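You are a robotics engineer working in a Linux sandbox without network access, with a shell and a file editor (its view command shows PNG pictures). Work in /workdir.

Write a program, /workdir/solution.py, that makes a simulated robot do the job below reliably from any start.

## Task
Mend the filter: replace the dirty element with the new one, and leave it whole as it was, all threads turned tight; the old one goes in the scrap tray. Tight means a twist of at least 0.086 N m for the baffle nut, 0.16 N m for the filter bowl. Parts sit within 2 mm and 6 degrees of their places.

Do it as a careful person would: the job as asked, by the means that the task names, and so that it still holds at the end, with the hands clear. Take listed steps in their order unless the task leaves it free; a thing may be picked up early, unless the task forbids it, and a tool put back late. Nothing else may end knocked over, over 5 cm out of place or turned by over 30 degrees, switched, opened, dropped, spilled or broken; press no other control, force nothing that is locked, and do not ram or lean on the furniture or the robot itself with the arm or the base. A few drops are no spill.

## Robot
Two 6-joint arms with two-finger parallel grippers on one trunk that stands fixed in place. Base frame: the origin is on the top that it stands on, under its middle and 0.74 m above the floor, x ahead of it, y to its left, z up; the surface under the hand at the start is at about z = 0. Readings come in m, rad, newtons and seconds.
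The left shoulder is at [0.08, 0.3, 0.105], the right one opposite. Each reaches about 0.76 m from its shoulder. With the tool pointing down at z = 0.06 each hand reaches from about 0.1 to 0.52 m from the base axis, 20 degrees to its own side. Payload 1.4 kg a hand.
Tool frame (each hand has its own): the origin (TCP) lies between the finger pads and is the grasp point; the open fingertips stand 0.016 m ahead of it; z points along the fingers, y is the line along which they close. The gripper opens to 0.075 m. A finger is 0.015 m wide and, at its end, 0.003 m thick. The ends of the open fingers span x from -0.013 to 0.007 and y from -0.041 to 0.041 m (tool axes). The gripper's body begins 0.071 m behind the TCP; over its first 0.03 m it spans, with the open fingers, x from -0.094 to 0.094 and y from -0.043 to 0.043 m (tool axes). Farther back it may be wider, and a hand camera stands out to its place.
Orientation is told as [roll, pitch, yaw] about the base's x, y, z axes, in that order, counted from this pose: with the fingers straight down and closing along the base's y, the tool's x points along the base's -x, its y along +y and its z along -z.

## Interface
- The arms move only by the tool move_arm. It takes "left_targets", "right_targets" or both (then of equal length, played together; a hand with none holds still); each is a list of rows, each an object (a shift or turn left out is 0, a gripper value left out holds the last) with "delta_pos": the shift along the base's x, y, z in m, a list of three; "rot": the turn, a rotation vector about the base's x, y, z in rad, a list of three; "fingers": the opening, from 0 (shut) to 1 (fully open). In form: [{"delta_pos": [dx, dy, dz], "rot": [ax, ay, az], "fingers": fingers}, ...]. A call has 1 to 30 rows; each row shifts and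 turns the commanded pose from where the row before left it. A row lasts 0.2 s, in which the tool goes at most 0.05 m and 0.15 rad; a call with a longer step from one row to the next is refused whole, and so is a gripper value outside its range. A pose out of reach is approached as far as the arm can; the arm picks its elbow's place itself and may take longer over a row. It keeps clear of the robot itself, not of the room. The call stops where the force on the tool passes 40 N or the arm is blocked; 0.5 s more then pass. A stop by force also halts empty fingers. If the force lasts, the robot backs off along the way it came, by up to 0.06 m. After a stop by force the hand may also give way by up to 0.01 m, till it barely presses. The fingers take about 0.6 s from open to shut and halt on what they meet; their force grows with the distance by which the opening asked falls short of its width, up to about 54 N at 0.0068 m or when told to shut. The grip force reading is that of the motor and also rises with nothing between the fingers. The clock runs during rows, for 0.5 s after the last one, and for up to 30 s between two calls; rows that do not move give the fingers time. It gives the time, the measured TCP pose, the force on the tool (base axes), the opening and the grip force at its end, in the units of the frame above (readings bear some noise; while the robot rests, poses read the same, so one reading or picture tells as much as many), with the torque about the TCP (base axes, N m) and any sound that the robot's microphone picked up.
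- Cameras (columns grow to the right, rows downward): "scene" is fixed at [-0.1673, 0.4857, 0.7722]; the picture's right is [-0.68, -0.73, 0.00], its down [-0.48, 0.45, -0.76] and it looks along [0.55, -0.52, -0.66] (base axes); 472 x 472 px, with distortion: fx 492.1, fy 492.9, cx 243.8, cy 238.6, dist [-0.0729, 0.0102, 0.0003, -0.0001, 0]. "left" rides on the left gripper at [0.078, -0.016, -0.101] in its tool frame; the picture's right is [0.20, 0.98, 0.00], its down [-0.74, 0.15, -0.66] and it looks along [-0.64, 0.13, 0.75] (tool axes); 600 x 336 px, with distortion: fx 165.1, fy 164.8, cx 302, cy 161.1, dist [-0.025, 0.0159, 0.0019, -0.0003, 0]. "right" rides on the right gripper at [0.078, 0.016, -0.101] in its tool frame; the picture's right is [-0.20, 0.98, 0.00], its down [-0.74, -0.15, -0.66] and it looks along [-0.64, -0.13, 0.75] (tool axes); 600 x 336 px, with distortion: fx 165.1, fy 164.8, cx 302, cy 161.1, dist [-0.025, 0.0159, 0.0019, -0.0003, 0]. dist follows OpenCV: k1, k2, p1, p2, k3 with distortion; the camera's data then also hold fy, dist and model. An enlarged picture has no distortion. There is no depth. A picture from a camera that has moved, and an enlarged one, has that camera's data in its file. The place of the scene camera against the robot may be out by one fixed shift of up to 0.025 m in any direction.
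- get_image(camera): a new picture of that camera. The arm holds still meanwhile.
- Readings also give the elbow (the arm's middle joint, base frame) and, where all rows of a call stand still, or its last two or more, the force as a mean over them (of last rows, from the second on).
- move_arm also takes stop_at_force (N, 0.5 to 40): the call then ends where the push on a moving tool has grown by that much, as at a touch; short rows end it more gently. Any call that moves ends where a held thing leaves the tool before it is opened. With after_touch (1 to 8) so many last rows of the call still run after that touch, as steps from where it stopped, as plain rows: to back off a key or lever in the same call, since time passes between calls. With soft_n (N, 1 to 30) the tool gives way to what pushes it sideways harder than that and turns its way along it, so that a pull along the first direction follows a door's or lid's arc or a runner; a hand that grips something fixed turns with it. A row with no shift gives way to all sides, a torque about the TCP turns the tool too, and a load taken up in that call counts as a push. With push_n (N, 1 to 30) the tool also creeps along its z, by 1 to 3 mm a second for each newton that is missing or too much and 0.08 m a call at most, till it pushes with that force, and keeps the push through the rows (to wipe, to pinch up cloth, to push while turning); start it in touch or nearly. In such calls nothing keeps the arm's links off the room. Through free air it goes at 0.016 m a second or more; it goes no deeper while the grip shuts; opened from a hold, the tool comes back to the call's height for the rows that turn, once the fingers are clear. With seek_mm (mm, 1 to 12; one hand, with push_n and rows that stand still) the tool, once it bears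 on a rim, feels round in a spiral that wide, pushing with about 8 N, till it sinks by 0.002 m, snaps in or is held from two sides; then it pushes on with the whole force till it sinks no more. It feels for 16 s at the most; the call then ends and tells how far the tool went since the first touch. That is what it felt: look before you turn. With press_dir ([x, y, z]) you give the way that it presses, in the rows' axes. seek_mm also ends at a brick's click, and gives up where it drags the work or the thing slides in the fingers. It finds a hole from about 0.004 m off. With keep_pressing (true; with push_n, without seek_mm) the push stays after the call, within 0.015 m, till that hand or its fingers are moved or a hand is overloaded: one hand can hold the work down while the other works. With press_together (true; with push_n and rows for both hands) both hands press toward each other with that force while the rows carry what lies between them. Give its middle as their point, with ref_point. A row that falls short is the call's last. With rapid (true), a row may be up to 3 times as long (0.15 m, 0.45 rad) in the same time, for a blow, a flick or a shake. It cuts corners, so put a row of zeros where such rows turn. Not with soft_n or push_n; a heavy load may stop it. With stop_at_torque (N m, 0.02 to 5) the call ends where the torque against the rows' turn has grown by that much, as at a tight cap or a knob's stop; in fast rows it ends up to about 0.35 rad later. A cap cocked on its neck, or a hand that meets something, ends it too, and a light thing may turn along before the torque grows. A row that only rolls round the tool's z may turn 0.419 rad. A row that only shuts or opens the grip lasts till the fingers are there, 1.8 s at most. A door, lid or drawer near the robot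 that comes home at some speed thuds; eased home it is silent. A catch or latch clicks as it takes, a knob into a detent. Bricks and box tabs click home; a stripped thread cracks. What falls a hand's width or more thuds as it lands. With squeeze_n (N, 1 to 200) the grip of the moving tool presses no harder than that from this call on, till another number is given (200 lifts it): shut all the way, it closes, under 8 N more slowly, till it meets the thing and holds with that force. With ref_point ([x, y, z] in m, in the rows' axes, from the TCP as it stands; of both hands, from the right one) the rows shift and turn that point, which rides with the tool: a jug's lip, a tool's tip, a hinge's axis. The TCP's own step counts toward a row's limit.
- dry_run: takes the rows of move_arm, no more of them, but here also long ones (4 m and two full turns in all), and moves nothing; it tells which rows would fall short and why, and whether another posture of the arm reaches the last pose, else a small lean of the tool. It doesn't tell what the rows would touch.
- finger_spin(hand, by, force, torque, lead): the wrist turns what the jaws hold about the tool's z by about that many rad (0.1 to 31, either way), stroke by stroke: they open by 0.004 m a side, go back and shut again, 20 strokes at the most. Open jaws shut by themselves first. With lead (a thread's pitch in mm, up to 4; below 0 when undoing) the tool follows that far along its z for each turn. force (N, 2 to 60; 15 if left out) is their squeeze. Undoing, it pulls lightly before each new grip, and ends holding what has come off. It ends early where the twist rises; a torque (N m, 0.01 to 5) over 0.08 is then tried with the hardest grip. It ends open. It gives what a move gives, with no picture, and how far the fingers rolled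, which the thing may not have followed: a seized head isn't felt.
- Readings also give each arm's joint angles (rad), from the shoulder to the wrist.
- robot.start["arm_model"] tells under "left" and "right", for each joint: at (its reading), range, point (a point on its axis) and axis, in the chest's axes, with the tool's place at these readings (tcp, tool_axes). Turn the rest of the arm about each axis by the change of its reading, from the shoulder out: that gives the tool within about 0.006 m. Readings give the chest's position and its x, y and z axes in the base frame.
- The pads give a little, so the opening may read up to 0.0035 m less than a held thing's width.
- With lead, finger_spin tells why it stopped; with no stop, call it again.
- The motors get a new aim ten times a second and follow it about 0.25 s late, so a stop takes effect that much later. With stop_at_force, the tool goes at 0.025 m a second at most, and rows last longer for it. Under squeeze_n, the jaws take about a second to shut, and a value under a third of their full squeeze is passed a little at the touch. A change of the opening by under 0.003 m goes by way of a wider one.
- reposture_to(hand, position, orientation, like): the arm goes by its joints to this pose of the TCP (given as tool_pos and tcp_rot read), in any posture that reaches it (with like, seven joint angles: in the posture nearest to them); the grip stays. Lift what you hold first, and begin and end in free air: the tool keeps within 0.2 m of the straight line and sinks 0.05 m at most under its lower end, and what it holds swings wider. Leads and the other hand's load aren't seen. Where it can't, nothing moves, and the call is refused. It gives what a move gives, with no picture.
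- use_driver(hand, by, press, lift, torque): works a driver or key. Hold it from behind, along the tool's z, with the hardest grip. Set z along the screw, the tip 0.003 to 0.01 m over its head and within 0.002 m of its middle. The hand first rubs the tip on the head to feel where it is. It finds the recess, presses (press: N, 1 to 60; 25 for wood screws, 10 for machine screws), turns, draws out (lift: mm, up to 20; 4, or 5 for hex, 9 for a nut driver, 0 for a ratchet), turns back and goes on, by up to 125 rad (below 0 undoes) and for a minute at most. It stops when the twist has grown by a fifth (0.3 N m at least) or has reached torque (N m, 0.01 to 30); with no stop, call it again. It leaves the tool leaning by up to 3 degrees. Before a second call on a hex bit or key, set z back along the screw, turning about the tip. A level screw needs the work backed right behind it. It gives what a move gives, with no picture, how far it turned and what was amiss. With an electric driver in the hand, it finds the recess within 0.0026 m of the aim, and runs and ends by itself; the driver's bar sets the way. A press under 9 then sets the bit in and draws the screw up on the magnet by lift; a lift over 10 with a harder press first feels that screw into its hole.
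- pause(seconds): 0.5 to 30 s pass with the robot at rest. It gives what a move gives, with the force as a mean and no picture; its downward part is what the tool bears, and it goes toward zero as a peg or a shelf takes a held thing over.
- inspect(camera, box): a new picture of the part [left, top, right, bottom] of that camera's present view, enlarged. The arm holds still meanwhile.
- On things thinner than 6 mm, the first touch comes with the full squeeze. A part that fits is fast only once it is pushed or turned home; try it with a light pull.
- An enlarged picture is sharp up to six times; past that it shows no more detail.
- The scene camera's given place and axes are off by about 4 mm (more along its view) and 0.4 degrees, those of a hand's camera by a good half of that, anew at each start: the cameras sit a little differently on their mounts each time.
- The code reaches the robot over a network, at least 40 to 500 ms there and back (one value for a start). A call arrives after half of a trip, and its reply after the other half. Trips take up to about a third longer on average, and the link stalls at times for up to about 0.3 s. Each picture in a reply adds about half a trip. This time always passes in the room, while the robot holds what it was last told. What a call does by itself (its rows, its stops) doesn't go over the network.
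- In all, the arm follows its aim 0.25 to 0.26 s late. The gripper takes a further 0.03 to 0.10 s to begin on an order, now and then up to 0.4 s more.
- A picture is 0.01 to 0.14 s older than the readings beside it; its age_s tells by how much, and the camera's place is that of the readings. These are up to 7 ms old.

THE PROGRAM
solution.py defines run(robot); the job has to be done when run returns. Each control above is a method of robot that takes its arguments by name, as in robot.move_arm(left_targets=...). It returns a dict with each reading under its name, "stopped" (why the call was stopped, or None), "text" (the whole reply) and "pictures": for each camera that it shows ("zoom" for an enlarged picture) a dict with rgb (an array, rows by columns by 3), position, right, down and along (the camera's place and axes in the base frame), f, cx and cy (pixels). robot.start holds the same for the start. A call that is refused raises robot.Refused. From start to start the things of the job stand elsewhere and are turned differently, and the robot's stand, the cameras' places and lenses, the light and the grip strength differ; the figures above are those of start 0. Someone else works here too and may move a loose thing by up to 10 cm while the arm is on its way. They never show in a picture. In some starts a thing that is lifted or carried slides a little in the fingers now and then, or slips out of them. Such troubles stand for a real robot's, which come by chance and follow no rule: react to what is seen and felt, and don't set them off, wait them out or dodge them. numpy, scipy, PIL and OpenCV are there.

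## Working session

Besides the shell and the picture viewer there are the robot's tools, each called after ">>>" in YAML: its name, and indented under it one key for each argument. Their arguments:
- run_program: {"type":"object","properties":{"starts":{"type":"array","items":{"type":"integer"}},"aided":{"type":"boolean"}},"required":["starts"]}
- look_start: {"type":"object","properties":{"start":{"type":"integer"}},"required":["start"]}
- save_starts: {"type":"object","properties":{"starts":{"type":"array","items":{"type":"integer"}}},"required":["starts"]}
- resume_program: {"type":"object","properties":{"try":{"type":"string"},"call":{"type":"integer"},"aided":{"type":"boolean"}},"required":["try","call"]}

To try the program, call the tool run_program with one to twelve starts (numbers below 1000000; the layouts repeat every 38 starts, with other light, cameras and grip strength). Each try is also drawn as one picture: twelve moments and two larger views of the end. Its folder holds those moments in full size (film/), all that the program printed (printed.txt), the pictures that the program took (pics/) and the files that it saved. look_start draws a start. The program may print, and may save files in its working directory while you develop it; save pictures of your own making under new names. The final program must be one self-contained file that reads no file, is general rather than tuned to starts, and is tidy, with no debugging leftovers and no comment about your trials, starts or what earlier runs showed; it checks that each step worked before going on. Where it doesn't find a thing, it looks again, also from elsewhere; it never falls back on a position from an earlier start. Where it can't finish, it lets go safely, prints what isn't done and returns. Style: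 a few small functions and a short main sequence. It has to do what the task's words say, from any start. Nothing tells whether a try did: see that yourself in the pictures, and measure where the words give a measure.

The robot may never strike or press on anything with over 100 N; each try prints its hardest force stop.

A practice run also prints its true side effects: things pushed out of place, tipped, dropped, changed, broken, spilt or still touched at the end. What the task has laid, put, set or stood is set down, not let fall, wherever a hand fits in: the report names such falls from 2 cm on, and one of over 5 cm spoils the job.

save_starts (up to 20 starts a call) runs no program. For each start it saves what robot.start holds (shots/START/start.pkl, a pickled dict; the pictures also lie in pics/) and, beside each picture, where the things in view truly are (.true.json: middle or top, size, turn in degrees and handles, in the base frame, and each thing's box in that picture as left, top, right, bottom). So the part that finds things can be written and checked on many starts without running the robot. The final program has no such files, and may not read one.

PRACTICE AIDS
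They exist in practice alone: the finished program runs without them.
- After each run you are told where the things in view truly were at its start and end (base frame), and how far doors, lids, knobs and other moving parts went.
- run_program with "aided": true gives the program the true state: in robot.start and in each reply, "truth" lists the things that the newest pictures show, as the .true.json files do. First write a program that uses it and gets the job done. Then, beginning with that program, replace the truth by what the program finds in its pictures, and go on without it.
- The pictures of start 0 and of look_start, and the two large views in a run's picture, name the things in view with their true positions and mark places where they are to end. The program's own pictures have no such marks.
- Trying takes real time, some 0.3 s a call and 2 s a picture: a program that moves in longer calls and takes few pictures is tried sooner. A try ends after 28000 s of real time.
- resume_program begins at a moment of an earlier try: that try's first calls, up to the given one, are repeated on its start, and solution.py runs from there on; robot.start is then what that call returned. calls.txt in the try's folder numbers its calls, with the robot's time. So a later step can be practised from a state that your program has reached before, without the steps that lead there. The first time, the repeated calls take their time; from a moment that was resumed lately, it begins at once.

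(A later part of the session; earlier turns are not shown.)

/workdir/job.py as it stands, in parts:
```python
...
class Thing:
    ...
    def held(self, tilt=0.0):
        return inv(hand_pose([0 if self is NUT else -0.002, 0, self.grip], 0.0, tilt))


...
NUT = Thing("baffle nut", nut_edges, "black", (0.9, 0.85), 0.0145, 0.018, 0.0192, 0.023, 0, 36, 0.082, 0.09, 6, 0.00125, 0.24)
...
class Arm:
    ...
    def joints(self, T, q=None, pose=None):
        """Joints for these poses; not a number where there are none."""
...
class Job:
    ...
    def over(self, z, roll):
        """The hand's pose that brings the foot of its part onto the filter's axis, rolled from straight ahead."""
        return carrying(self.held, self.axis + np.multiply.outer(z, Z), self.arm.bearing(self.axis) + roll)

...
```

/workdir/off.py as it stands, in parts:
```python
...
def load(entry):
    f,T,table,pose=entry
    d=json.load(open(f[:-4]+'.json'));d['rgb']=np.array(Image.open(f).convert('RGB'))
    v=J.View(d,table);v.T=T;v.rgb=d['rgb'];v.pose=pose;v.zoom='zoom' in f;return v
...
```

>>> run_program:
  starts: [38,40,42,44,45,46,47,48,50,53,58,63]
  aided: true

```text
start 38: the program ran to its end; ended at 561 s after 363 calls; force stops 0; side effects: none; picture: runs/029_start38/film.png
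truly, at the start (base frame, m): new element middle [0.228, 0.089, 0.014], turned 23.0 degrees; baffle nut middle [0.368, 0.075, 0.091], turned -90.0 degrees; filter bowl middle [0.368, 0.075, 0.086], turned -90.0 degrees; bowl guard middle [0.368, 0.075, 0.074], turned -90.0 degrees; dirty element middle [0.368, 0.075, 0.068], turned -90.0 degrees; scrap tray top [0.338, -0.125, 0.004], turned 97.0 degrees; green lens middle [0.328, 0.445, 0.029], turned 90.0 degrees; air filter leaflet middle [0.555, 0.179, 0.133], turned -83.0 degrees; scrap tray middle [0.338, -0.125, 0.015], turned -83.0 degrees; buzzer middle [0.418, 0.51, 0.014], turned 90.0 degrees; red lens middle [0.298, 0.53, 0.029], turned 90.0 degrees; signal tower leaflet middle [0.637, 0.635, 0.133], turned -90.0 degrees
truly, at the end (base frame, m): new element middle [0.368, 0.075, 0.068], turned 47.0 degrees; baffle nut middle [0.368, 0.075, 0.091], turned -63.0 degrees; filter bowl middle [0.368, 0.075, 0.086], turned 58.0 degrees; bowl guard middle [0.368, 0.075, 0.074], turned -90.0 degrees; dirty element middle [0.336, -0.125, 0.018], turned -42.0 degrees; scrap tray top [0.338, -0.125, 0.004], turned 97.0 degrees; scrap tray middle [0.338, -0.125, 0.015], turned -83.0 degrees; air filter leaflet middle [0.555, 0.179, 0.133], turned -83.0 degrees
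DONE t 561 calls 363

start 40: the program ran to its end; ended at 540 s after 370 calls; force stops 0; side effects: none; picture: runs/029_start40/film.png
truly, at the start (base frame, m): new element middle [0.346, 0.052, 0.014], turned 159.0 degrees; baffle nut middle [0.318, -0.075, 0.091], turned -90.0 degrees; filter bowl middle [0.318, -0.075, 0.086], turned -90.0 degrees; bowl guard middle [0.318, -0.075, 0.074], turned -90.0 degrees; dirty element middle [0.318, -0.075, 0.068], turned -90.0 degrees; scrap tray top [0.17, -0.024, 0.004], turned 38.0 degrees; buzzer middle [0.368, 0.36, 0.014], turned 90.0 degrees; green lens middle [0.278, 0.295, 0.029], turned 90.0 degrees; red lens middle [0.248, 0.38, 0.029], turned 90.0 degrees; signal tower leaflet middle [0.587, 0.485, 0.133], turned -90.0 degrees; air filter leaflet middle [0.548, -0.043, 0.133], turned -83.0 degrees; scrap tray middle [0.17, -0.024, 0.015], turned -142.0 degrees
truly, at the end (base frame, m): new element middle [0.318, -0.075, 0.068], turned 158.0 degrees; baffle nut middle [0.318, -0.075, 0.091], turned -69.0 degrees; filter bowl middle [0.318, -0.075, 0.086], turned 54.0 degrees; bowl guard middle [0.318, -0.075, 0.074], turned -90.0 degrees; dirty element middle [0.169, -0.023, 0.018], turned -4.0 degrees; scrap tray top [0.17, -0.024, 0.004], turned 38.0 degrees; green lens middle [0.278, 0.295, 0.029], turned 90.0 degrees; red lens middle [0.248, 0.38, 0.029], turned 90.0 degrees; buzzer middle [0.368, 0.36, 0.014], turned 90.0 degrees; scrap tray middle [0.17, -0.024, 0.015], turned -142.0 degrees; signal tower leaflet middle [0.587, 0.485, 0.133], turned -90.0 degrees; air filter leaflet middle [0.548, -0.043, 0.133], turned -83.0 degrees
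DONE t 540 calls 370

start 42: the program ran to its end; ended at 534 s after 354 calls; force stops 0; side effects: none; picture: runs/029_start42/film.png
truly, at the start (base frame, m): new element middle [0.308, 0.078, 0.014], turned -46.0 degrees; baffle nut middle [0.368, -0.125, 0.091], turned -90.0 degrees; filter bowl middle [0.368, -0.125, 0.086], turned -90.0 degrees; bowl guard middle [0.368, -0.125, 0.074], turned -90.0 degrees; dirty element middle [0.368, -0.125, 0.068], turned -90.0 degrees; scrap tray top [0.24, -0.116, 0.004], turned -154.0 degrees; buzzer middle [0.418, 0.31, 0.014], turned 90.0 degrees; green lens middle [0.328, 0.245, 0.029], turned 90.0 degrees; red lens middle [0.298, 0.33, 0.029], turned 90.0 degrees; air filter leaflet middle [0.601, -0.178, 0.133], turned -97.0 degrees; scrap tray middle [0.24, -0.116, 0.015], turned 26.0 degrees; signal tower leaflet middle [0.637, 0.435, 0.133], turned -90.0 degrees
truly, at the end (base frame, m): new element middle [0.368, -0.125, 0.068], turned -72.0 degrees; baffle nut middle [0.368, -0.125, 0.091], turned -68.0 degrees; filter bowl middle [0.368, -0.125, 0.086], turned 57.0 degrees; bowl guard middle [0.368, -0.125, 0.074], turned -90.0 degrees; dirty element middle [0.239, -0.117, 0.018], turned -161.0 degrees; scrap tray top [0.24, -0.116, 0.004], turned -154.0 degrees; red lens middle [0.298, 0.33, 0.029], turned 90.0 degrees; green lens middle [0.328, 0.245, 0.029], turned 90.0 degrees; buzzer middle [0.418, 0.31, 0.014], turned 90.0 degrees; scrap tray middle [0.24, -0.116, 0.015], turned 26.0 degrees; air filter leaflet middle [0.601, -0.178, 0.133], turned -97.0 degrees; signal tower leaflet middle [0.637, 0.435, 0.133], turned -90.0 degrees
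DONE t 534 calls 354

start 44: the program ran to its end; ended at 667 s after 376 calls; force stops 0; side effects: none; picture: runs/029_start44/film.png
truly, at the start (base frame, m): new element middle [0.099, 0.078, 0.014], turned -36.0 degrees; baffle nut middle [0.368, 0.075, 0.091], turned -90.0 degrees; filter bowl middle [0.368, 0.075, 0.086], turned -90.0 degrees; bowl guard middle [0.368, 0.075, 0.074], turned -90.0 degrees; dirty element middle [0.368, 0.075, 0.068], turned -90.0 degrees; scrap tray top [0.381, -0.04, 0.004], turned 68.0 degrees; green lens middle [0.328, 0.445, 0.029], turned 90.0 degrees; buzzer middle [0.418, 0.51, 0.014], turned 90.0 degrees; air filter leaflet middle [0.596, 0.124, 0.133], turned -95.0 degrees; red lens middle [0.298, 0.53, 0.029], turned 90.0 degrees; scrap tray middle [0.381, -0.04, 0.015], turned -112.0 degrees; signal tower leaflet middle [0.637, 0.635, 0.133], turned -90.0 degrees
truly, at the end (base frame, m): new element middle [0.368, 0.075, 0.068], turned -3.0 degrees; baffle nut middle [0.368, 0.075, 0.091], turned -96.0 degrees; filter bowl middle [0.368, 0.075, 0.086], turned 57.0 degrees; bowl guard middle [0.368, 0.075, 0.074], turned -90.0 degrees; dirty element middle [0.384, -0.043, 0.018], turned -83.0 degrees; scrap tray top [0.381, -0.04, 0.004], turned 68.0 degrees; green lens middle [0.328, 0.445, 0.029], turned 90.0 degrees; red lens middle [0.298, 0.53, 0.029], turned 90.0 degrees; buzzer middle [0.418, 0.51, 0.014], turned 90.0 degrees; scrap tray middle [0.381, -0.04, 0.015], turned -112.0 degrees; air filter leaflet middle [0.596, 0.124, 0.133], turned -95.0 degrees
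Setback with the baffle nut: a place is out of reach
DONE t 667 calls 376

start 45: the program ran to its end; ended at 544 s after 367 calls; force stops 0; side effects: none; picture: runs/029_start45/film.png
truly, at the start (base frame, m): new element middle [0.226, 0.036, 0.014], turned 44.0 degrees; baffle nut middle [0.368, 0.075, 0.091], turned -90.0 degrees; filter bowl middle [0.368, 0.075, 0.086], turned -90.0 degrees; bowl guard middle [0.368, 0.075, 0.074], turned -90.0 degrees; dirty element middle [0.368, 0.075, 0.068], turned -90.0 degrees; scrap tray top [0.315, -0.114, 0.004], turned 90.0 degrees; green lens middle [0.328, 0.445, 0.029], turned 90.0 degrees; scrap tray middle [0.315, -0.114, 0.015], turned -90.0 degrees; buzzer middle [0.418, 0.51, 0.014], turned 90.0 degrees; air filter leaflet middle [0.532, 0.081, 0.133], turned -93.0 degrees; red lens middle [0.298, 0.53, 0.029], turned 90.0 degrees; signal tower leaflet middle [0.637, 0.635, 0.133], turned -90.0 degrees
truly, at the end (base frame, m): new element middle [0.368, 0.075, 0.068], turned 33.0 degrees; baffle nut middle [0.368, 0.075, 0.091], turned -60.0 degrees; filter bowl middle [0.368, 0.075, 0.086], turned 66.0 degrees; bowl guard middle [0.368, 0.075, 0.074], turned -91.0 degrees; dirty element middle [0.314, -0.112, 0.018], turned -52.0 degrees; scrap tray top [0.315, -0.114, 0.004], turned 90.0 degrees; green lens middle [0.328, 0.445, 0.029], turned 90.0 degrees; scrap tray middle [0.315, -0.114, 0.015], turned -90.0 degrees; air filter leaflet middle [0.532, 0.081, 0.133], turned -93.0 degrees
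DONE t 544 calls 367

start 46: the program ran to its end; ended at 616 s after 399 calls; force stops 0; side effects: none; picture: runs/029_start46/film.png
truly, at the start (base frame, m): new element middle [0.205, 0.013, 0.014], turned -111.0 degrees; baffle nut middle [0.368, 0.075, 0.091], turned -90.0 degrees; filter bowl middle [0.368, 0.075, 0.086], turned -90.0 degrees; bowl guard middle [0.368, 0.075, 0.074], turned -90.0 degrees; dirty element middle [0.368, 0.075, 0.068], turned -90.0 degrees; scrap tray top [0.306, -0.118, 0.004], turned 94.0 degrees; green lens middle [0.328, 0.445, 0.029], turned 90.0 degrees; scrap tray middle [0.306, -0.118, 0.015], turned -86.0 degrees; buzzer middle [0.418, 0.51, 0.014], turned 90.0 degrees; red lens middle [0.298, 0.53, 0.029], turned 90.0 degrees; air filter leaflet middle [0.583, 0.081, 0.133], turned -94.0 degrees; signal tower leaflet middle [0.637, 0.635, 0.133], turned -90.0 degrees
truly, at the end (base frame, m): new element middle [0.368, 0.075, 0.068], turned -118.0 degrees; baffle nut middle [0.368, 0.075, 0.091], turned -65.0 degrees; filter bowl middle [0.368, 0.075, 0.086], turned 57.0 degrees; bowl guard middle [0.368, 0.075, 0.074], turned -70.0 degrees; dirty element middle [0.307, -0.126, 0.018], turned -47.0 degrees; scrap tray top [0.306, -0.118, 0.004], turned 94.0 degrees; green lens middle [0.328, 0.445, 0.029], turned 90.0 degrees; scrap tray middle [0.306, -0.118, 0.015], turned -86.0 degrees; buzzer middle [0.418, 0.51, 0.014], turned 90.0 degrees; air filter leaflet middle [0.583, 0.081, 0.133], turned -94.0 degrees
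DONE t 616 calls 399

start 47: the program ran to its end; ended at 553 s after 354 calls; force stops 0; side effects: none; picture: runs/029_start47/film.png
truly, at the start (base frame, m): new element middle [0.241, -0.107, 0.014], turned -166.0 degrees; baffle nut middle [0.268, -0.275, 0.091], turned -90.0 degrees; filter bowl middle [0.268, -0.275, 0.086], turned -90.0 degrees; bowl guard middle [0.268, -0.275, 0.074], turned -90.0 degrees; dirty element middle [0.268, -0.275, 0.068], turned -90.0 degrees; scrap tray top [0.197, -0.442, 0.004], turned 128.0 degrees; signal tower leaflet middle [0.537, 0.285, 0.133], turned -90.0 degrees; air filter leaflet middle [0.476, -0.242, 0.133], turned -78.0 degrees; buzzer middle [0.318, 0.16, 0.014], turned 90.0 degrees; scrap tray middle [0.197, -0.442, 0.015], turned -52.0 degrees; red lens middle [0.198, 0.18, 0.029], turned 90.0 degrees; green lens middle [0.228, 0.095, 0.029], turned 90.0 degrees
truly, at the end (base frame, m): new element middle [0.268, -0.275, 0.068], turned 154.0 degrees; baffle nut middle [0.268, -0.275, 0.091], turned -58.0 degrees; filter bowl middle [0.268, -0.275, 0.086], turned 56.0 degrees; bowl guard middle [0.268, -0.275, 0.074], turned -116.0 degrees; dirty element middle [0.195, -0.44, 0.018], turned -70.0 degrees; scrap tray top [0.197, -0.442, 0.004], turned 128.0 degrees; red lens middle [0.198, 0.18, 0.029], turned 90.0 degrees; buzzer middle [0.318, 0.16, 0.014], turned 90.0 degrees; scrap tray middle [0.197, -0.442, 0.015], turned -52.0 degrees; air filter leaflet middle [0.476, -0.242, 0.133], turned -78.0 degrees; green lens middle [0.228, 0.095, 0.029], turned 90.0 degrees; signal tower leaflet middle [0.537, 0.285, 0.133], turned -90.0 degrees
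DONE t 553 calls 354

start 48: the program ran to its end; ended at 682 s after 380 calls; force stops 0; side effects: none; picture: runs/029_start48/film.png
truly, at the start (base frame, m): new element middle [0.152, 0.038, 0.014], turned 11.0 degrees; baffle nut middle [0.318, 0.025, 0.091], turned -90.0 degrees; filter bowl middle [0.318, 0.025, 0.086], turned -90.0 degrees; bowl guard middle [0.318, 0.025, 0.074], turned -90.0 degrees; scrap tray top [0.267, -0.088, 0.004], turned 91.0 degrees; green lens middle [0.278, 0.395, 0.029], turned 90.0 degrees; buzzer middle [0.368, 0.46, 0.014], turned 90.0 degrees; red lens middle [0.248, 0.48, 0.029], turned 90.0 degrees; air filter leaflet middle [0.555, -0.083, 0.133], turned -94.0 degrees; scrap tray middle [0.267, -0.088, 0.015], turned -89.0 degrees; signal tower leaflet middle [0.587, 0.585, 0.133], turned -90.0 degrees
truly, at the end (base frame, m): new element middle [0.318, 0.025, 0.068], turned 35.0 degrees; baffle nut middle [0.318, 0.025, 0.091], turned -62.0 degrees; filter bowl middle [0.318, 0.025, 0.086], turned 65.0 degrees; bowl guard middle [0.318, 0.025, 0.074], turned -90.0 degrees; dirty element middle [0.267, -0.088, 0.018], turned -46.0 degrees; scrap tray top [0.267, -0.088, 0.004], turned 91.0 degrees; green lens middle [0.278, 0.395, 0.029], turned 90.0 degrees; buzzer middle [0.368, 0.46, 0.014], turned 90.0 degrees; scrap tray middle [0.267, -0.088, 0.015], turned -89.0 degrees; air filter leaflet middle [0.555, -0.083, 0.133], turned -94.0 degrees; signal tower leaflet middle [0.587, 0.585, 0.133], turned -90.0 degrees
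DONE t 681 calls 380

start 50: the program ran to its end; ended at 608 s after 401 calls; force stops 0; side effects: none; picture: runs/029_start50/film.png
truly, at the start (base frame, m): baffle nut middle [0.268, -0.375, 0.091], turned -90.0 degrees; filter bowl middle [0.268, -0.375, 0.086], turned -90.0 degrees; bowl guard middle [0.268, -0.375, 0.074], turned -90.0 degrees; dirty element middle [0.268, -0.375, 0.068], turned -90.0 degrees; scrap tray top [0.119, -0.486, 0.004], turned 141.0 degrees; signal tower leaflet middle [0.537, 0.185, 0.133], turned -90.0 degrees; air filter leaflet middle [0.458, -0.431, 0.133], turned -93.0 degrees; buzzer middle [0.318, 0.06, 0.014], turned 90.0 degrees; scrap tray middle [0.119, -0.486, 0.015], turned -39.0 degrees; red lens middle [0.198, 0.08, 0.029], turned 90.0 degrees; green lens middle [0.228, -0.005, 0.029], turned 90.0 degrees
truly, at the end (base frame, m): new element middle [0.268, -0.375, 0.068], turned 153.0 degrees; baffle nut middle [0.268, -0.375, 0.091], turned -60.0 degrees; filter bowl middle [0.268, -0.375, 0.086], turned 57.0 degrees; bowl guard middle [0.268, -0.375, 0.074], turned -90.0 degrees; dirty element middle [0.121, -0.489, 0.018], turned 158.0 degrees; scrap tray top [0.119, -0.486, 0.004], turned 141.0 degrees; air filter leaflet middle [0.458, -0.431, 0.133], turned -93.0 degrees; red lens middle [0.198, 0.08, 0.029], turned 90.0 degrees; scrap tray middle [0.119, -0.486, 0.015], turned -39.0 degrees; buzzer middle [0.318, 0.06, 0.014], turned 90.0 degrees; signal tower leaflet middle [0.537, 0.185, 0.133], turned -90.0 degrees; green lens middle [0.228, -0.005, 0.029], turned 90.0 degrees
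DONE t 608 calls 401

start 53: the program ran to its end; ended at 631 s after 343 calls; force stops 0; side effects: none; picture: runs/029_start53/film.png
truly, at the start (base frame, m): new element middle [0.274, -0.237, 0.014], turned 94.0 degrees; baffle nut middle [0.268, -0.325, 0.091], turned -90.0 degrees; filter bowl middle [0.268, -0.325, 0.086], turned -90.0 degrees; bowl guard middle [0.268, -0.325, 0.074], turned -90.0 degrees; dirty element middle [0.268, -0.325, 0.068], turned -90.0 degrees; scrap tray top [0.237, -0.492, 0.004], turned -40.0 degrees; signal tower leaflet middle [0.537, 0.235, 0.133], turned -90.0 degrees; air filter leaflet middle [0.467, -0.213, 0.133], turned -95.0 degrees; buzzer middle [0.318, 0.11, 0.014], turned 90.0 degrees; scrap tray middle [0.237, -0.492, 0.015], turned 140.0 degrees; red lens middle [0.198, 0.13, 0.029], turned 90.0 degrees; green lens middle [0.228, 0.045, 0.029], turned 90.0 degrees
truly, at the end (base frame, m): new element middle [0.268, -0.325, 0.068], turned 97.0 degrees; baffle nut middle [0.268, -0.325, 0.091], turned -57.0 degrees; filter bowl middle [0.268, -0.325, 0.086], turned 60.0 degrees; bowl guard middle [0.268, -0.325, 0.074], turned -90.0 degrees; dirty element middle [0.237, -0.493, 0.018], turned 151.0 degrees; scrap tray top [0.237, -0.492, 0.004], turned -40.0 degrees; red lens middle [0.198, 0.13, 0.029], turned 90.0 degrees; air filter leaflet middle [0.467, -0.213, 0.133], turned -95.0 degrees; scrap tray middle [0.237, -0.492, 0.015], turned 140.0 degrees; buzzer middle [0.318, 0.11, 0.014], turned 90.0 degrees; signal tower leaflet middle [0.537, 0.235, 0.133], turned -90.0 degrees
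DONE t 630 calls 343

start 58: the program ran to its end; ended at 610 s after 359 calls; force stops 0; side effects: none; picture: runs/029_start58/film.png
truly, at the start (base frame, m): new element middle [0.213, -0.182, 0.014], turned -111.0 degrees; baffle nut middle [0.218, -0.325, 0.091], turned -90.0 degrees; filter bowl middle [0.218, -0.325, 0.086], turned -90.0 degrees; bowl guard middle [0.218, -0.325, 0.074], turned -90.0 degrees; dirty element middle [0.218, -0.325, 0.068], turned -90.0 degrees; scrap tray top [0.171, -0.496, 0.004], turned 79.0 degrees; signal tower leaflet middle [0.487, 0.235, 0.133], turned -90.0 degrees; air filter leaflet middle [0.431, -0.242, 0.133], turned -79.0 degrees; buzzer middle [0.268, 0.11, 0.014], turned 90.0 degrees; scrap tray middle [0.171, -0.496, 0.015], turned -101.0 degrees; red lens middle [0.148, 0.13, 0.029], turned 90.0 degrees; green lens middle [0.178, 0.045, 0.029], turned 90.0 degrees
truly, at the end (base frame, m): new element middle [0.218, -0.325, 0.068], turned 161.0 degrees; baffle nut middle [0.218, -0.325, 0.091], turned -62.0 degrees; filter bowl middle [0.218, -0.325, 0.086], turned 62.0 degrees; bowl guard middle [0.218, -0.325, 0.074], turned -91.0 degrees; dirty element middle [0.173, -0.495, 0.018], turned -136.0 degrees; scrap tray top [0.171, -0.496, 0.004], turned 79.0 degrees; air filter leaflet middle [0.431, -0.242, 0.133], turned -79.0 degrees; signal tower leaflet middle [0.487, 0.235, 0.133], turned -90.0 degrees; red lens middle [0.148, 0.13, 0.029], turned 90.0 degrees; buzzer middle [0.268, 0.11, 0.014], turned 90.0 degrees; scrap tray middle [0.171, -0.496, 0.015], turned -101.0 degrees; green lens middle [0.178, 0.045, 0.029], turned 90.0 degrees
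DONE t 610 calls 359

start 63: the program ran to its end; ended at 643 s after 371 calls; force stops 0; side effects: none; picture: runs/029_start63/film.png
truly, at the start (base frame, m): new element middle [0.293, -0.061, 0.014], turned 64.0 degrees; baffle nut middle [0.318, 0.025, 0.091], turned -90.0 degrees; filter bowl middle [0.318, 0.025, 0.086], turned -90.0 degrees; bowl guard middle [0.318, 0.025, 0.074], turned -90.0 degrees; dirty element middle [0.318, 0.025, 0.068], turned -90.0 degrees; scrap tray top [0.206, 0.059, 0.004], turned -124.0 degrees; green lens middle [0.278, 0.395, 0.029], turned 90.0 degrees; buzzer middle [0.368, 0.46, 0.014], turned 90.0 degrees; air filter leaflet middle [0.511, -0.071, 0.133], turned -84.0 degrees; red lens middle [0.248, 0.48, 0.029], turned 90.0 degrees; scrap tray middle [0.206, 0.059, 0.015], turned 56.0 degrees; signal tower leaflet middle [0.587, 0.585, 0.133], turned -90.0 degrees
truly, at the end (base frame, m): new element middle [0.318, 0.025, 0.068], turned 83.0 degrees; baffle nut middle [0.318, 0.025, 0.091], turned -66.0 degrees; filter bowl middle [0.318, 0.025, 0.086], turned -24.0 degrees; bowl guard middle [0.318, 0.025, 0.074], turned -89.0 degrees; dirty element middle [0.205, 0.057, 0.018], turned -85.0 degrees; scrap tray top [0.206, 0.059, 0.004], turned -124.0 degrees; green lens middle [0.278, 0.395, 0.029], turned 90.0 degrees; red lens middle [0.248, 0.48, 0.029], turned 90.0 degrees; buzzer middle [0.368, 0.46, 0.014], turned 90.0 degrees; scrap tray middle [0.206, 0.059, 0.015], turned 56.0 degrees; air filter leaflet middle [0.511, -0.071, 0.133], turned -84.0 degrees; signal tower leaflet middle [0.587, 0.585, 0.133], turned -90.0 degrees
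DONE t 643 calls 371
```

```bash
cd /workdir && python3 ev.py 029
```

```text
start38 DONE t 561 calls 363 sv 51 tw [0.25, 0.74] [0.46, 0.55, 0.63] | 
start40 DONE t 540 calls 370 sv 66 tw [0.3, 0.51] [0.47, 0.61, 0.63] | 
start42 DONE t 534 calls 354 sv 48 tw [0.33, 0.69] [0.48, 0.57, 0.64] | 
start44 DONE t 667 calls 376 sv 50 tw [0.33, 0.63] [0.47, 0.65, 0.55] | s3@165 SHORT | s3@180 SHORT | s3@180 SB comes_off a place is out of reach  | s3@183 SHORT
start45 DONE t 544 calls 367 sv 58 tw [0.29, 0.7] [0.44, 0.6, 0.7] | 
start46 DONE t 616 calls 399 sv 65 tw [0.25, 0.61] [0.43, 0.64, 0.69] | s8@376 moved bowl guard 81 | s8@378 moved bowl guard 18
start47 DONE t 553 calls 354 sv 47 tw [0.28, 0.58] [0.61, 0.56, 0.68] | s8@333 moved bowl guard 73
start48 DONE t 681 calls 380 sv 63 tw [0.28, 0.63] [0.39, 0.6, 0.67] | s6@250 moved baffle nut 75
start50 DONE t 608 calls 401 sv 49 tw [0.3, 0.51] [0.43, 0.53, 0.64] | 
start53 DONE t 630 calls 343 sv 47 tw [0.29, 0.64] [0.57, 0.53, 0.61] | 
start58 DONE t 610 calls 359 sv 47 tw [0.32, 0.54] [0.46, 0.6, 0.64] | 
start63 DONE t 643 calls 371 sv 57 tw [0.37, 0.63] [0.45, 0.64, 0.65] | 
```

```bash
cd /workdir && grep -h "measure bowl guard" runs/029_start46/log.txt runs/029_start47/log.txt | cut -c1-150; grep -h "measure baffle" runs/029_start48/log.txt | cut -c1-150; awk '/=== STEP 3/,/=== STEP 4/' runs/029_start44/log.txt | cut -c1-200 | tail -32; ls runs/029_start47/ov | tail -12
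```

```text
[86 96] measure bowl guard True  est [402.3, 198.2, 29.5] lean 0.0 true ([0.411, 0.192, 0.03], -69.0, 0, 86)
[376 588] measure bowl guard False  est [402.3, 198.2, 29.5] lean 0.0 true ([0.423, 0.272, 0.03], -69.0, 0, 376)
[378 588] measure bowl guard True  est [417.7, 299.6, 28.8] lean 0.0 true ([0.426, 0.29, 0.03], -69.0, 0, 378)
[381 592] measure bowl guard True  est [417.8, 298.4, 29.1] lean 0.0 true ([0.426, 0.29, 0.03], -69.0, 0, 381)
[68 74] measure bowl guard True  est [315.9, -380.1, 31.0] lean 0.0 true ([0.325, -0.387, 0.03], -116.0, 0, 68)
[333 531] measure bowl guard False  est [315.9, -380.1, 31.0] lean 0.0 true ([0.301, -0.456, 0.03], -115.0, 0, 333)
[335 531] measure bowl guard True  est [293.6, -448.9, 30.3] lean 0.0 true ([0.301, -0.456, 0.03], -115.0, 0, 335)
[338 534] measure bowl guard True  est [293.2, -448.2, 30.7] lean 0.0 true ([0.301, -0.456, 0.03], -115.0, 0, 338)
[206 346] measure baffle nut True  est [258.5, 240.3, 7.7] lean 0.0 true ([0.251, 0.235, 0.009], -163.0, 0, 206)
[250 405] measure baffle nut False  est [258.5, 240.3, 7.7] lean 0.0 true ([0.298, 0.177, 0.009], -164.0, 0, 250)
[252 405] measure baffle nut False  est [258.5, 240.3, 7.7] lean 0.0 true ([0.298, 0.177, 0.009], -164.0, 0, 252)
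[253 405] measure baffle nut False  est [258.5, 240.3, 7.7] lean 0.0 true ([0.298, 0.177, 0.009], -164.0, 0, 253)
[254 405] measure baffle nut False  est [258.5, 240.3, 7.7] lean 0.0 true ([0.298, 0.177, 0.009], -164.0, 0, 254)
[257 414] measure baffle nut True  est [305.5, 184.4, 6.8] lean 0.0 true ([0.298, 0.177, 0.009], -164.0, 0, 257)
[260 419] measure baffle nut True  est [306.4, 181.0, 7.9] lean 0.0 true ([0.298, 0.177, 0.009], -164.0, 0, 260)
[165 278] stroke True tcp [377.8, 73.0, 111.4] roll 0.13 lean 0 gap 0.0449 F [-8.4, 6.4, -4.7] Mz 0.07 
[166 279] grip baffle nut  tcp [377.4, 71.8, 111.4] roll 0.13 lean 0 gap 0.0188 F [-3.6, 3.0, 0.6] Mz 0.07 foot-axis [0.0, 0.0, 87.3] 
[167 282] stroke True tcp [376.4, 72.5, 112.0] roll 1.89 lean 0 gap 0.0188 F [5.9, -4.1, 4.5] Mz -0.1 foot-axis [-3.8, 1.2, 87.8] 
[169 284] comes_off False tcp [376.4, 72.9, 111.9] roll 1.89 lean 1 gap 0.0188 F [4.6, -3.4, 4.5] Mz 0.02 foot-axis [-3.7, 1.4, 87.8] 
[171 290] stroke True tcp [378.7, 70.9, 106.1] roll -1.90 lean 1 gap 0.0449 F [3.0, -3.0, 1.4] Mz 0.06 
[173 293] grip baffle nut  tcp [378.5, 72.6, 111.6] roll -1.91 lean 0 gap 0.0191 F [0.8, -1.3, -0.5] Mz 0.01 foot-axis [0.0, 0.0, 88.0] 
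[174 296] stroke True tcp [377.1, 72.1, 111.8] roll 1.89 lean 1 gap 0.0191 F [4.2, -0.8, 1.5] Mz -0.06 foot-axis [-2.5, -0.9, 88.3] 
[176 299] comes_off False tcp [377.0, 71.8, 111.5] roll 1.89 lean 2 gap 0.0191 F [0.2, -0.3, 2.2] Mz -0.02 foot-axis [-2.8, -1.1, 88.0] 
[178 304] stroke True tcp [379.6, 73.4, 111.7] roll -1.90 lean 1 gap 0.0449 F [3.4, -4.0, 1.6] Mz 0.08 
[179 306] grip baffle nut  tcp [379.9, 72.8, 112.0] roll -1.90 lean 1 gap 0.0191 F [4.7, -3.0, 1.8] Mz 0.0 foot-axis [0.0, -0.0, 88.8] 
[180 308]   SHORT move_arm s end (1 is at the shoulder); short by 0.003 m and 0.122 rad) right_tool_pos: [0.256, -0.2994, 0.1925] right_tcp_rot: [-0.002, -0.199, -0.002] right_w
[180 308] stroke True tcp [375.4, 75.4, 111.7] roll -0.33 lean 1 gap 0.0191 F [-9.2, 8.1, -0.8] Mz -0.05 foot-axis [-3.3, 2.0, 88.4] 
[180 308] SETBACK in comes_off a place is out of reach tcp [375.4, 75.4, 111.7] roll -0.33 lean 1 gap 0.0191 F [-9.2, 8.1, -0.8] Mz -0.05 foot-axis [-3.3, 2.0, 88.4]
[183 314]   SHORT move_arm s end (1 is at the shoulder); short by 0.003 m and 0.07 rad) right_tool_pos: [0.256, -0.2995, 0.1925] right_tcp_rot: [-0.002, -0.199, -0.002] right_wr
[183 314] free_hand  tcp [367.0, 67.2, 131.2] roll -2.21 lean 3 gap 0.0449 F [1.8, -2.4, 1.4] Mz 0.06 
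[184 319] travel  tcp [378.7, 77.2, 165.9] roll -0.00 lean 18 gap 0.0449 F [-4.6, 4.2, -3.2] Mz -0.1 
[185 319]   fit calibrate 0.62 d [-0.7, 1.5, -1.5] [-0.1, 0.1, 0.0]
[186 319]   fit height_on_filter 0.85 d [-0.0, 0.1, 6.0] [0.1, 0.0, -0.0]
[186 319] height_on_filter baffle nut   est None lean 0.0 true ([0.368, 0.075, 0.098], 32.0, 0, 186) z 0.08804778331205886
[188 325] travel  tcp [376.9, 75.0, 129.8] roll -1.90 lean 0 gap 0.0449 F [-2.3, 4.3, -1.6] Mz 0.07 
[189 325]   fit calibrate 0.60 d [-1.3, -1.8, 1.4] [0.2, 0.2, -0.0]
[192 329] grip baffle nut  tcp [378.7, 72.8, 109.9] roll -1.90 lean 0 gap 0.0188 F [-2.4, 2.3, -0.2] Mz 0.02 foot-axis [-0.0, 0.0, 88.0] 
[194 332] comes_off False tcp [379.0, 73.0, 110.3] roll -1.90 lean 0 gap 0.0188 F [3.5, -4.0, 5.2] Mz 0.05 foot-axis [0.2, 0.2, 88.4] 
[195 336] stroke True tcp [378.8, 73.0, 110.3] roll 1.90 lean 1 gap 0.0188 F [4.3, -2.0, 1.6] Mz -0.05 foot-axis [0.2, 0.7, 88.5] 
[196 337] comes_off True tcp [379.0, 73.9, 119.3] roll 1.91 lean 1 gap 0.0188 F [-6.4, 2.4, -2.5] Mz 0.0 foot-axis [0.1, 1.6, 97.5] 
[197 338] take_off baffle nut  tcp [378.5, 73.8, 115.9] roll 1.91 lean 1 gap 0.0188 F [7.4, -3.5, 2.7] Mz -0.04 foot-axis [-0.2, 1.6, 94.1] 
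[200 343] travel  tcp [280.1, 181.2, 69.3] roll 0.12 lean 0 gap 0.0188 F [0.4, -0.7, 2.4] Mz 0.06 foot-axis [-98.3, 108.3, 47.5] 
[211 355] let_go  tcp [280.5, 177.7, 52.6] roll 0.11 lean 1 gap 0.0449 F [2.2, -2.5, -0.7] Mz 0.07 
[212 355]   fit measure 0.99 d [-1.3, 0.3, -0.9] [-0.0, 0.1, -0.0]
[212 355] measure baffle nut True  est [278.3, 179.4, 7.9] lean 0.0 true ([0.268, 0.182, 0.009], 147.0, 0, 212)
[212 355] set_down  tcp [280.5, 177.7, 52.6] roll 0.11 lean 1 gap 0.0449 F [2.2, -2.5, -0.7] Mz 0.07 
[212 355] === STEP 4 put the dirty element in the scrap tray
300_see_load.jpg
301_calibrate.jpg
329_calibrate.jpg
330_height_on_filter.jpg
333_measure.jpg
335_measure.jpg
335_measure1.jpg
338_measure.jpg
344_see_load.jpg
345_calibrate.jpg
352_calibrate.jpg
353_height_on_filter.jpg
```

```bash
cd /workdir && grep -n SHORT runs/029_start44/log.txt | cut -c1-200; sed -n '/=== STEP 3/,/=== STEP 4/p' runs/029_start44/log.txt | cut -c1-170 | sed -n 24,36p; cd /tmp && python3 - <<'EOF'
import sys; sys.path.insert(0,'/workdir')
import wrap,pickle,numpy as np, job as J,glob
for s in (38,44,45,46,48,63,42,58):
    j,n,truth=pickle.load(open(f'/workdir/runs/029_start{s}/ck_4.pkl','rb'))
    arm=j.arm;j.held=J.NUT.held()
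    out=[]
    for z in (0.082,0.089,0.096,0.11):
        q=arm.joints(j.over(z,np.linspace(-1.9,1.9,9)))
        sl=np.minimum(q-arm.range[:,0],arm.range[:,1]-q).min(0)
        out.append(sl[[3,5]].round(3).tolist())
    print(s,out,arm.errors[:9].round(3), q[4].round(2))
EOF
```

```text
104:[165 278]   SHORT move_arm s end (1 is at the shoulder); short by 0.003 m and 0.14 rad) right_tool_pos: [0.2559, -0.2995, 0.1925] right_tcp_rot: [-0.002, -0.197, -0.002] right_w
115:[180 308]   SHORT move_arm s end (1 is at the shoulder); short by 0.003 m and 0.122 rad) right_tool_pos: [0.256, -0.2994, 0.1925] right_tcp_rot: [-0.002, -0.199, -0.002] right_w
118:[183 314]   SHORT move_arm s end (1 is at the shoulder); short by 0.003 m and 0.07 rad) right_tool_pos: [0.256, -0.2995, 0.1925] right_tcp_rot: [-0.002, -0.199, -0.002] right_wr
[153 254] grip baffle nut  tcp [378.4, 71.6, 109.3] roll -1.91 lean 0 gap 0.0191 F [1.6, -1.3, -0.3] Mz 0.03 foot-axis [-0.0, 0.0, 85.8] 
[154 258] stroke True tcp [376.7, 71.1, 109.6] roll 1.89 lean 1 gap 0.0191 F [2.2, -2.2, 0.0] Mz -0.08 foot-axis [-2.3, -2.8, 86.0] 
[156 260] comes_off False tcp [375.7, 69.7, 109.3] roll 1.89 lean 2 gap 0.0191 F [1.0, 1.0, 3.0] Mz 0.02 foot-axis [-3.6, -4.1, 85.8] 
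[158 265] stroke True tcp [380.1, 74.2, 108.5] roll -1.89 lean 1 gap 0.0449 F [4.5, -4.0, 0.7] Mz 0.1 
[160 268] grip baffle nut  tcp [377.3, 70.7, 109.3] roll -1.91 lean 0 gap 0.0188 F [5.5, -3.3, 1.6] Mz 0.04 foot-axis [0.0, -0.0, 86.5] 
[161 272] stroke True tcp [377.2, 72.3, 109.8] roll 1.88 lean 2 gap 0.0191 F [8.1, -4.2, 1.5] Mz -0.1 foot-axis [-2.5, -3.0, 87.1] 
[163 274] comes_off False tcp [377.5, 72.5, 109.7] roll 1.87 lean 2 gap 0.0191 F [5.7, -4.3, 6.2] Mz 0.02 foot-axis [-2.4, -2.7, 87.0] 
[165 278]   SHORT move_arm s end (1 is at the shoulder); short by 0.003 m and 0.14 rad) right_tool_pos: [0.2559, -0.2995, 0.1925] right_tcp_rot: [-0.002, -0.197, -0.002] 
[165 278] stroke True tcp [377.8, 73.0, 111.4] roll 0.13 lean 0 gap 0.0449 F [-8.4, 6.4, -4.7] Mz 0.07 
[166 279] grip baffle nut  tcp [377.4, 71.8, 111.4] roll 0.13 lean 0 gap 0.0188 F [-3.6, 3.0, 0.6] Mz 0.07 foot-axis [0.0, 0.0, 87.3] 
[167 282] stroke True tcp [376.4, 72.5, 112.0] roll 1.89 lean 0 gap 0.0188 F [5.9, -4.1, 4.5] Mz -0.1 foot-axis [-3.8, 1.2, 87.8] 
[169 284] comes_off False tcp [376.4, 72.9, 111.9] roll 1.89 lean 1 gap 0.0188 F [4.6, -3.4, 4.5] Mz 0.02 foot-axis [-3.7, 1.4, 87.8] 
[171 290] stroke True tcp [378.7, 70.9, 106.1] roll -1.90 lean 1 gap 0.0449 F [3.0, -3.0, 1.4] Mz 0.06 
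38 [[0.133, 0.272], [0.103, 0.272], [0.072, 0.272], [0.006, 0.272]] [-0.     0.001  0.011  0.022  0.007  0.005 -0.007 -0.002 -0.034] [ 0.64  0.63  0.95  1.53  1.56 -0.01]
44 [[0.036, 0.263], [0.004, 0.263], [-0.029, 0.263], [-0.101, 0.263]] [ 0.009  0.007 -0.017 -0.033  0.006 -0.012 -0.025 -0.    -0.03 ] [0.61 0.71 0.84 1.64 1.56 0.01]
45 [[0.156, 0.241], [0.126, 0.241], [0.095, 0.241], [0.03, 0.241]] [-0.001 -0.013  0.019  0.037 -0.031  0.038 -0.028 -0.003 -0.044] [ 0.66  0.62  0.96  1.51  1.6  -0.04]
46 [[0.15, 0.264], [0.12, 0.264], [0.09, 0.264], [0.026, 0.264]] [ 0.006 -0.006  0.018  0.022  0.047  0.013 -0.017  0.004 -0.031] [ 0.62  0.61  0.99  1.51  1.52 -0.01]
48 [[0.068, 0.239], [0.038, 0.239], [0.006, 0.239], [-0.06, 0.239]] [-0.001 -0.005  0.001 -0.034  0.019 -0.037 -0.029 -0.    -0.017] [0.79 0.64 0.94 1.6  1.55 0.04]
63 [[0.126, 0.276], [0.097, 0.276], [0.066, 0.276], [0.001, 0.276]] [-0.002 -0.     0.013  0.012  0.016  0.003 -0.032  0.014 -0.027] [ 0.82  0.61  0.97  1.53  1.55 -0.  ]
42 [[0.119, 0.268], [0.09, 0.268], [0.06, 0.268], [-0.001, 0.268]] [-0.005 -0.003 -0.008 -0.033 -0.054 -0.008 -0.014 -0.013 -0.037] [0.53 0.56 1.08 1.54 1.62 0.01]
58 [[0.208, 0.418], [0.181, 0.418], [0.155, 0.418], [0.103, 0.418]] [-0.014 -0.017  0.032  0.052 -0.006 -0.053 -0.072  0.002 -0.066] [-0.18 -0.32  2.04  1.34  1.58  0.05]
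```

```bash
cd /tmp && python3 - <<'EOF'
import sys; sys.path.insert(0,'/workdir')
import wrap,pickle,numpy as np, job as J,glob
for ck in (1,2,3,4,6,7,8):
    j,n,truth=pickle.load(open(f'/workdir/runs/029_start44/ck_{ck}.pkl','rb'))
    arm=j.arm;j.held=J.NUT.held()
    print(ck,arm.errors.round(3))
    for z in (0.082,0.116):
        q=arm.joints(j.over(z,np.linspace(-1.9,1.9,9)))
        print('   ',z,q[:,3].round(3),q[:,1].round(2)[4],q[:,2].round(2)[4])
print(arm.range[3], arm.home)
EOF
grep "take_off\|see_load \|travel" /workdir/runs/029_start44/log.txt | cut -c1-130 | tail -32
```

```text
1 [ 0.008  0.008 -0.022 -0.035  0.004 -0.012 -0.02  -0.016 -0.037  0.002  0.    -0.003 -0.006 -0.008  0.001  0.379  0.073 -3.155]
    0.082 [1.353 1.402 1.455 1.497 1.511 1.488 1.44  1.385 1.337] 0.68 0.99
    0.116 [1.491 1.546 1.608 1.663 1.683 1.654 1.593 1.528 1.475] 0.73 0.77
2 [ 0.008  0.007 -0.022 -0.034  0.004 -0.014 -0.018 -0.016 -0.037  0.002  0.    -0.003 -0.006 -0.007  0.001  0.379  0.072 -3.156]
    0.082 [1.351 1.399 1.451 1.492 1.506 1.484 1.437 1.382 1.335] 0.68 1.0
    0.116 [1.489 1.543 1.604 1.658 1.678 1.649 1.589 1.525 1.473] 0.73 0.78
3 [ 0.008  0.006 -0.018 -0.032  0.007 -0.012 -0.021 -0.013 -0.031  0.001  0.    -0.003 -0.005 -0.007  0.     0.379  0.072 -3.155]
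    0.082 [1.348 1.396 1.447 1.488 1.502 1.481 1.435 1.381 1.335] 0.68 1.0
    0.116 [1.487 1.54  1.601 1.653 1.673 1.645 1.587 1.524 1.473] 0.72 0.78
4 [ 0.009  0.007 -0.017 -0.033  0.006 -0.012 -0.025 -0.    -0.03   0.001 -0.    -0.004 -0.005 -0.006  0.     0.378  0.073 -3.154]
    0.082 [1.348 1.395 1.446 1.487 1.5   1.479 1.434 1.381 1.335] 0.67 1.01
    0.116 [1.487 1.539 1.599 1.651 1.67  1.642 1.585 1.524 1.473] 0.72 0.79
6 [ 0.01   0.006 -0.019 -0.028  0.005 -0.014 -0.024  0.004 -0.035  0.001 -0.    -0.004 -0.005 -0.006  0.     0.378  0.073 -3.154]
    0.082 [1.343 1.39  1.44  1.479 1.492 1.471 1.426 1.374 1.329] 0.67 1.02
    0.116 [1.482 1.533 1.592 1.643 1.661 1.634 1.578 1.517 1.467] 0.72 0.8
7 [ 0.007  0.008 -0.019 -0.033  0.006 -0.015 -0.025 -0.001 -0.037  0.001 -0.    -0.005 -0.005 -0.006  0.     0.378  0.073 -3.154]
    0.082 [1.345 1.392 1.441 1.48  1.493 1.472 1.427 1.376 1.331] 0.67 1.02
    0.116 [1.483 1.535 1.594 1.644 1.661 1.634 1.578 1.518 1.468] 0.71 0.81
8 [ 0.007  0.006 -0.019 -0.033  0.005 -0.015 -0.027  0.002 -0.03   0.001 -0.    -0.005 -0.005 -0.006  0.     0.378  0.073 -3.154]
    0.082 [1.345 1.391 1.44  1.48  1.492 1.471 1.427 1.375 1.33 ] 0.67 1.02
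    0.116 [1.483 1.534 1.592 1.642 1.66  1.633 1.577 1.517 1.467] 0.71 0.81
[-1.536  1.536] [0.009 0.442 1.337 1.393 1.563 0.013]
[48 69] travel  tcp [306.0, 343.6, 210.5] roll -0.80 lean 14 gap 0.0751 F [2.9, -0.4, 4.5] Mz 0.08 
[52 73] travel  tcp [377.2, 73.7, 151.4] roll -0.00 lean 17 gap 0.0751 F [-4.8, 3.7, -2.7] Mz -0.07 
[56 81] take_off bowl guard  tcp [377.4, 72.4, 174.5] roll 0.01 lean 17 gap 0.051 F [-5.3, 2.9, -4.3] Mz -0.07 foot-axis [0.9, -0.
[59 85] travel  tcp [418.3, 201.7, 87.0] roll 0.35 lean 17 gap 0.051 F [4.4, -1.4, 2.6] Mz -0.03 foot-axis [41.5, 129.4, 44.7] 
[73 103] travel  tcp [382.9, 70.9, 153.3] roll -1.90 lean 3 gap 0.0693 F [0.5, 0.8, 0.9] Mz 0.06 
[99 157] take_off filter bowl  tcp [378.5, 71.1, 141.4] roll 1.88 lean 0 gap 0.0432 F [-0.9, 0.9, -3.0] Mz -0.04 foot-axis [0.0, 0
[102 163] travel  tcp [238.2, 80.0, 80.2] roll -0.26 lean 1 gap 0.0432 F [-2.6, 1.9, -1.0] Mz 0.02 foot-axis [-139.8, 5.9, 45.6] 
[115 179] travel  tcp [379.0, 71.6, 125.8] roll -1.90 lean 0 gap 0.0458 F [-2.5, 0.7, 0.4] Mz 0.11 
[184 319] travel  tcp [378.7, 77.2, 165.9] roll -0.00 lean 18 gap 0.0449 F [-4.6, 4.2, -3.2] Mz -0.1 
[188 325] travel  tcp [376.9, 75.0, 129.8] roll -1.90 lean 0 gap 0.0449 F [-2.3, 4.3, -1.6] Mz 0.07 
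[197 338] take_off baffle nut  tcp [378.5, 73.8, 115.9] roll 1.91 lean 1 gap 0.0188 F [7.4, -3.5, 2.7] Mz -0.04 foot-axis [-0.2, 1
[200 343] travel  tcp [280.1, 181.2, 69.3] roll 0.12 lean 0 gap 0.0188 F [0.4, -0.7, 2.4] Mz 0.06 foot-axis [-98.3, 108.3, 47.5] 
[214 358] travel  tcp [375.3, 74.9, 115.2] roll 0.00 lean 17 gap 0.049 F [-4.1, 5.0, -2.9] Mz -0.03 
[218 365] take_off dirty element  tcp [376.6, 72.8, 112.2] roll -0.00 lean 17 gap 0.0235 F [-0.6, 1.0, -1.5] Mz 0.01 foot-axis [-0
[220 368] travel  tcp [392.1, -45.3, 61.6] roll 0.12 lean 17 gap 0.0235 F [6.2, -6.2, 2.4] Mz -0.04 foot-axis [15.4, -118.3, 40.8]
[235 387] travel  tcp [107.1, 81.5, 66.9] roll -0.59 lean 18 gap 0.0496 F [1.7, -0.6, 2.5] Mz 0.0 
[241 396] travel  tcp [375.9, 74.2, 121.7] roll -0.00 lean 17 gap 0.0232 F [-5.8, 4.4, -2.9] Mz 0.02 foot-axis [-1.1, 0.6, 98.7] 
[242 396]   fit see_load 0.61 d [2.4, -1.3, 3.5] [0.8, 0.3, -0.0]
[242 396] see_load   est [380.1, 71.7, 112.2] lean 0.0 true ([0.367, 0.073, 0.113], -3.0, 0, 242) held [2.4, 0.4, 23.8] [-17.8, -0
[255 412] travel  tcp [278.3, 179.3, 54.4] roll 0.11 lean 1 gap 0.0461 F [-1.0, -1.7, 2.7] Mz 0.01 
[261 422] travel  tcp [378.6, 71.9, 124.4] roll 1.89 lean 0 gap 0.0191 F [-2.9, 2.1, -0.6] Mz -0.04 foot-axis [0.2, -0.7, 101.4] 
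[262 422]   fit see_load 0.76 d [0.2, 0.9, 0.8] [-0.1, 0.1, 0.0]
[262 422] see_load   est [378.8, 72.9, 111.2] lean 0.0 true ([0.369, 0.076, 0.112], -112.0, 1, 262) held [-0.9, 0.1, 22.2] [0.2, -
[321 570] travel  tcp [236.1, 83.8, 118.6] roll -0.26 lean 0 gap 0.069 F [4.2, -3.3, 1.2] Mz -0.08 
[327 582] travel  tcp [378.8, 72.1, 143.2] roll 1.90 lean 0 gap 0.0432 F [-4.6, 1.8, -2.0] Mz -0.07 foot-axis [0.9, 1.7, 109.3] 
[328 582]   fit see_load 0.71 d [0.3, 0.6, 8.8] [-0.1, -0.6, -0.0]
[328 582] see_load   est [379.4, 74.2, 152.1] lean 0.0 true ([0.367, 0.076, 0.153], 58.0, 1, 328) held [-2.6, -0.1, 33.2] [0.6, 0.
[357 641] travel  tcp [413.0, 201.3, 97.6] roll 0.35 lean 17 gap 0.0751 F [3.3, -2.0, 2.5] Mz 0.06 
[363 649] travel  tcp [375.9, 73.5, 182.4] roll -0.02 lean 18 gap 0.051 F [0.2, 0.2, -0.6] Mz -0.05 foot-axis [-0.6, -0.9, 138.4] 
[364 649]   fit see_load 0.55 d [0.9, -0.3, 6.7] [-0.2, 0.7, 0.0]
[364 649] see_load   est [378.8, 71.9, 171.1] lean 0.0 true ([0.367, 0.073, 0.171], -90.0, 1, 364) held [9.4, 0.2, 40.3] [-17.4, 0
[376 667] travel  tcp [268.1, 300.2, 202.8] roll 0.60 lean 14 gap 0.0751 F [2.7, -1.1, 3.2] Mz 0.08 
```

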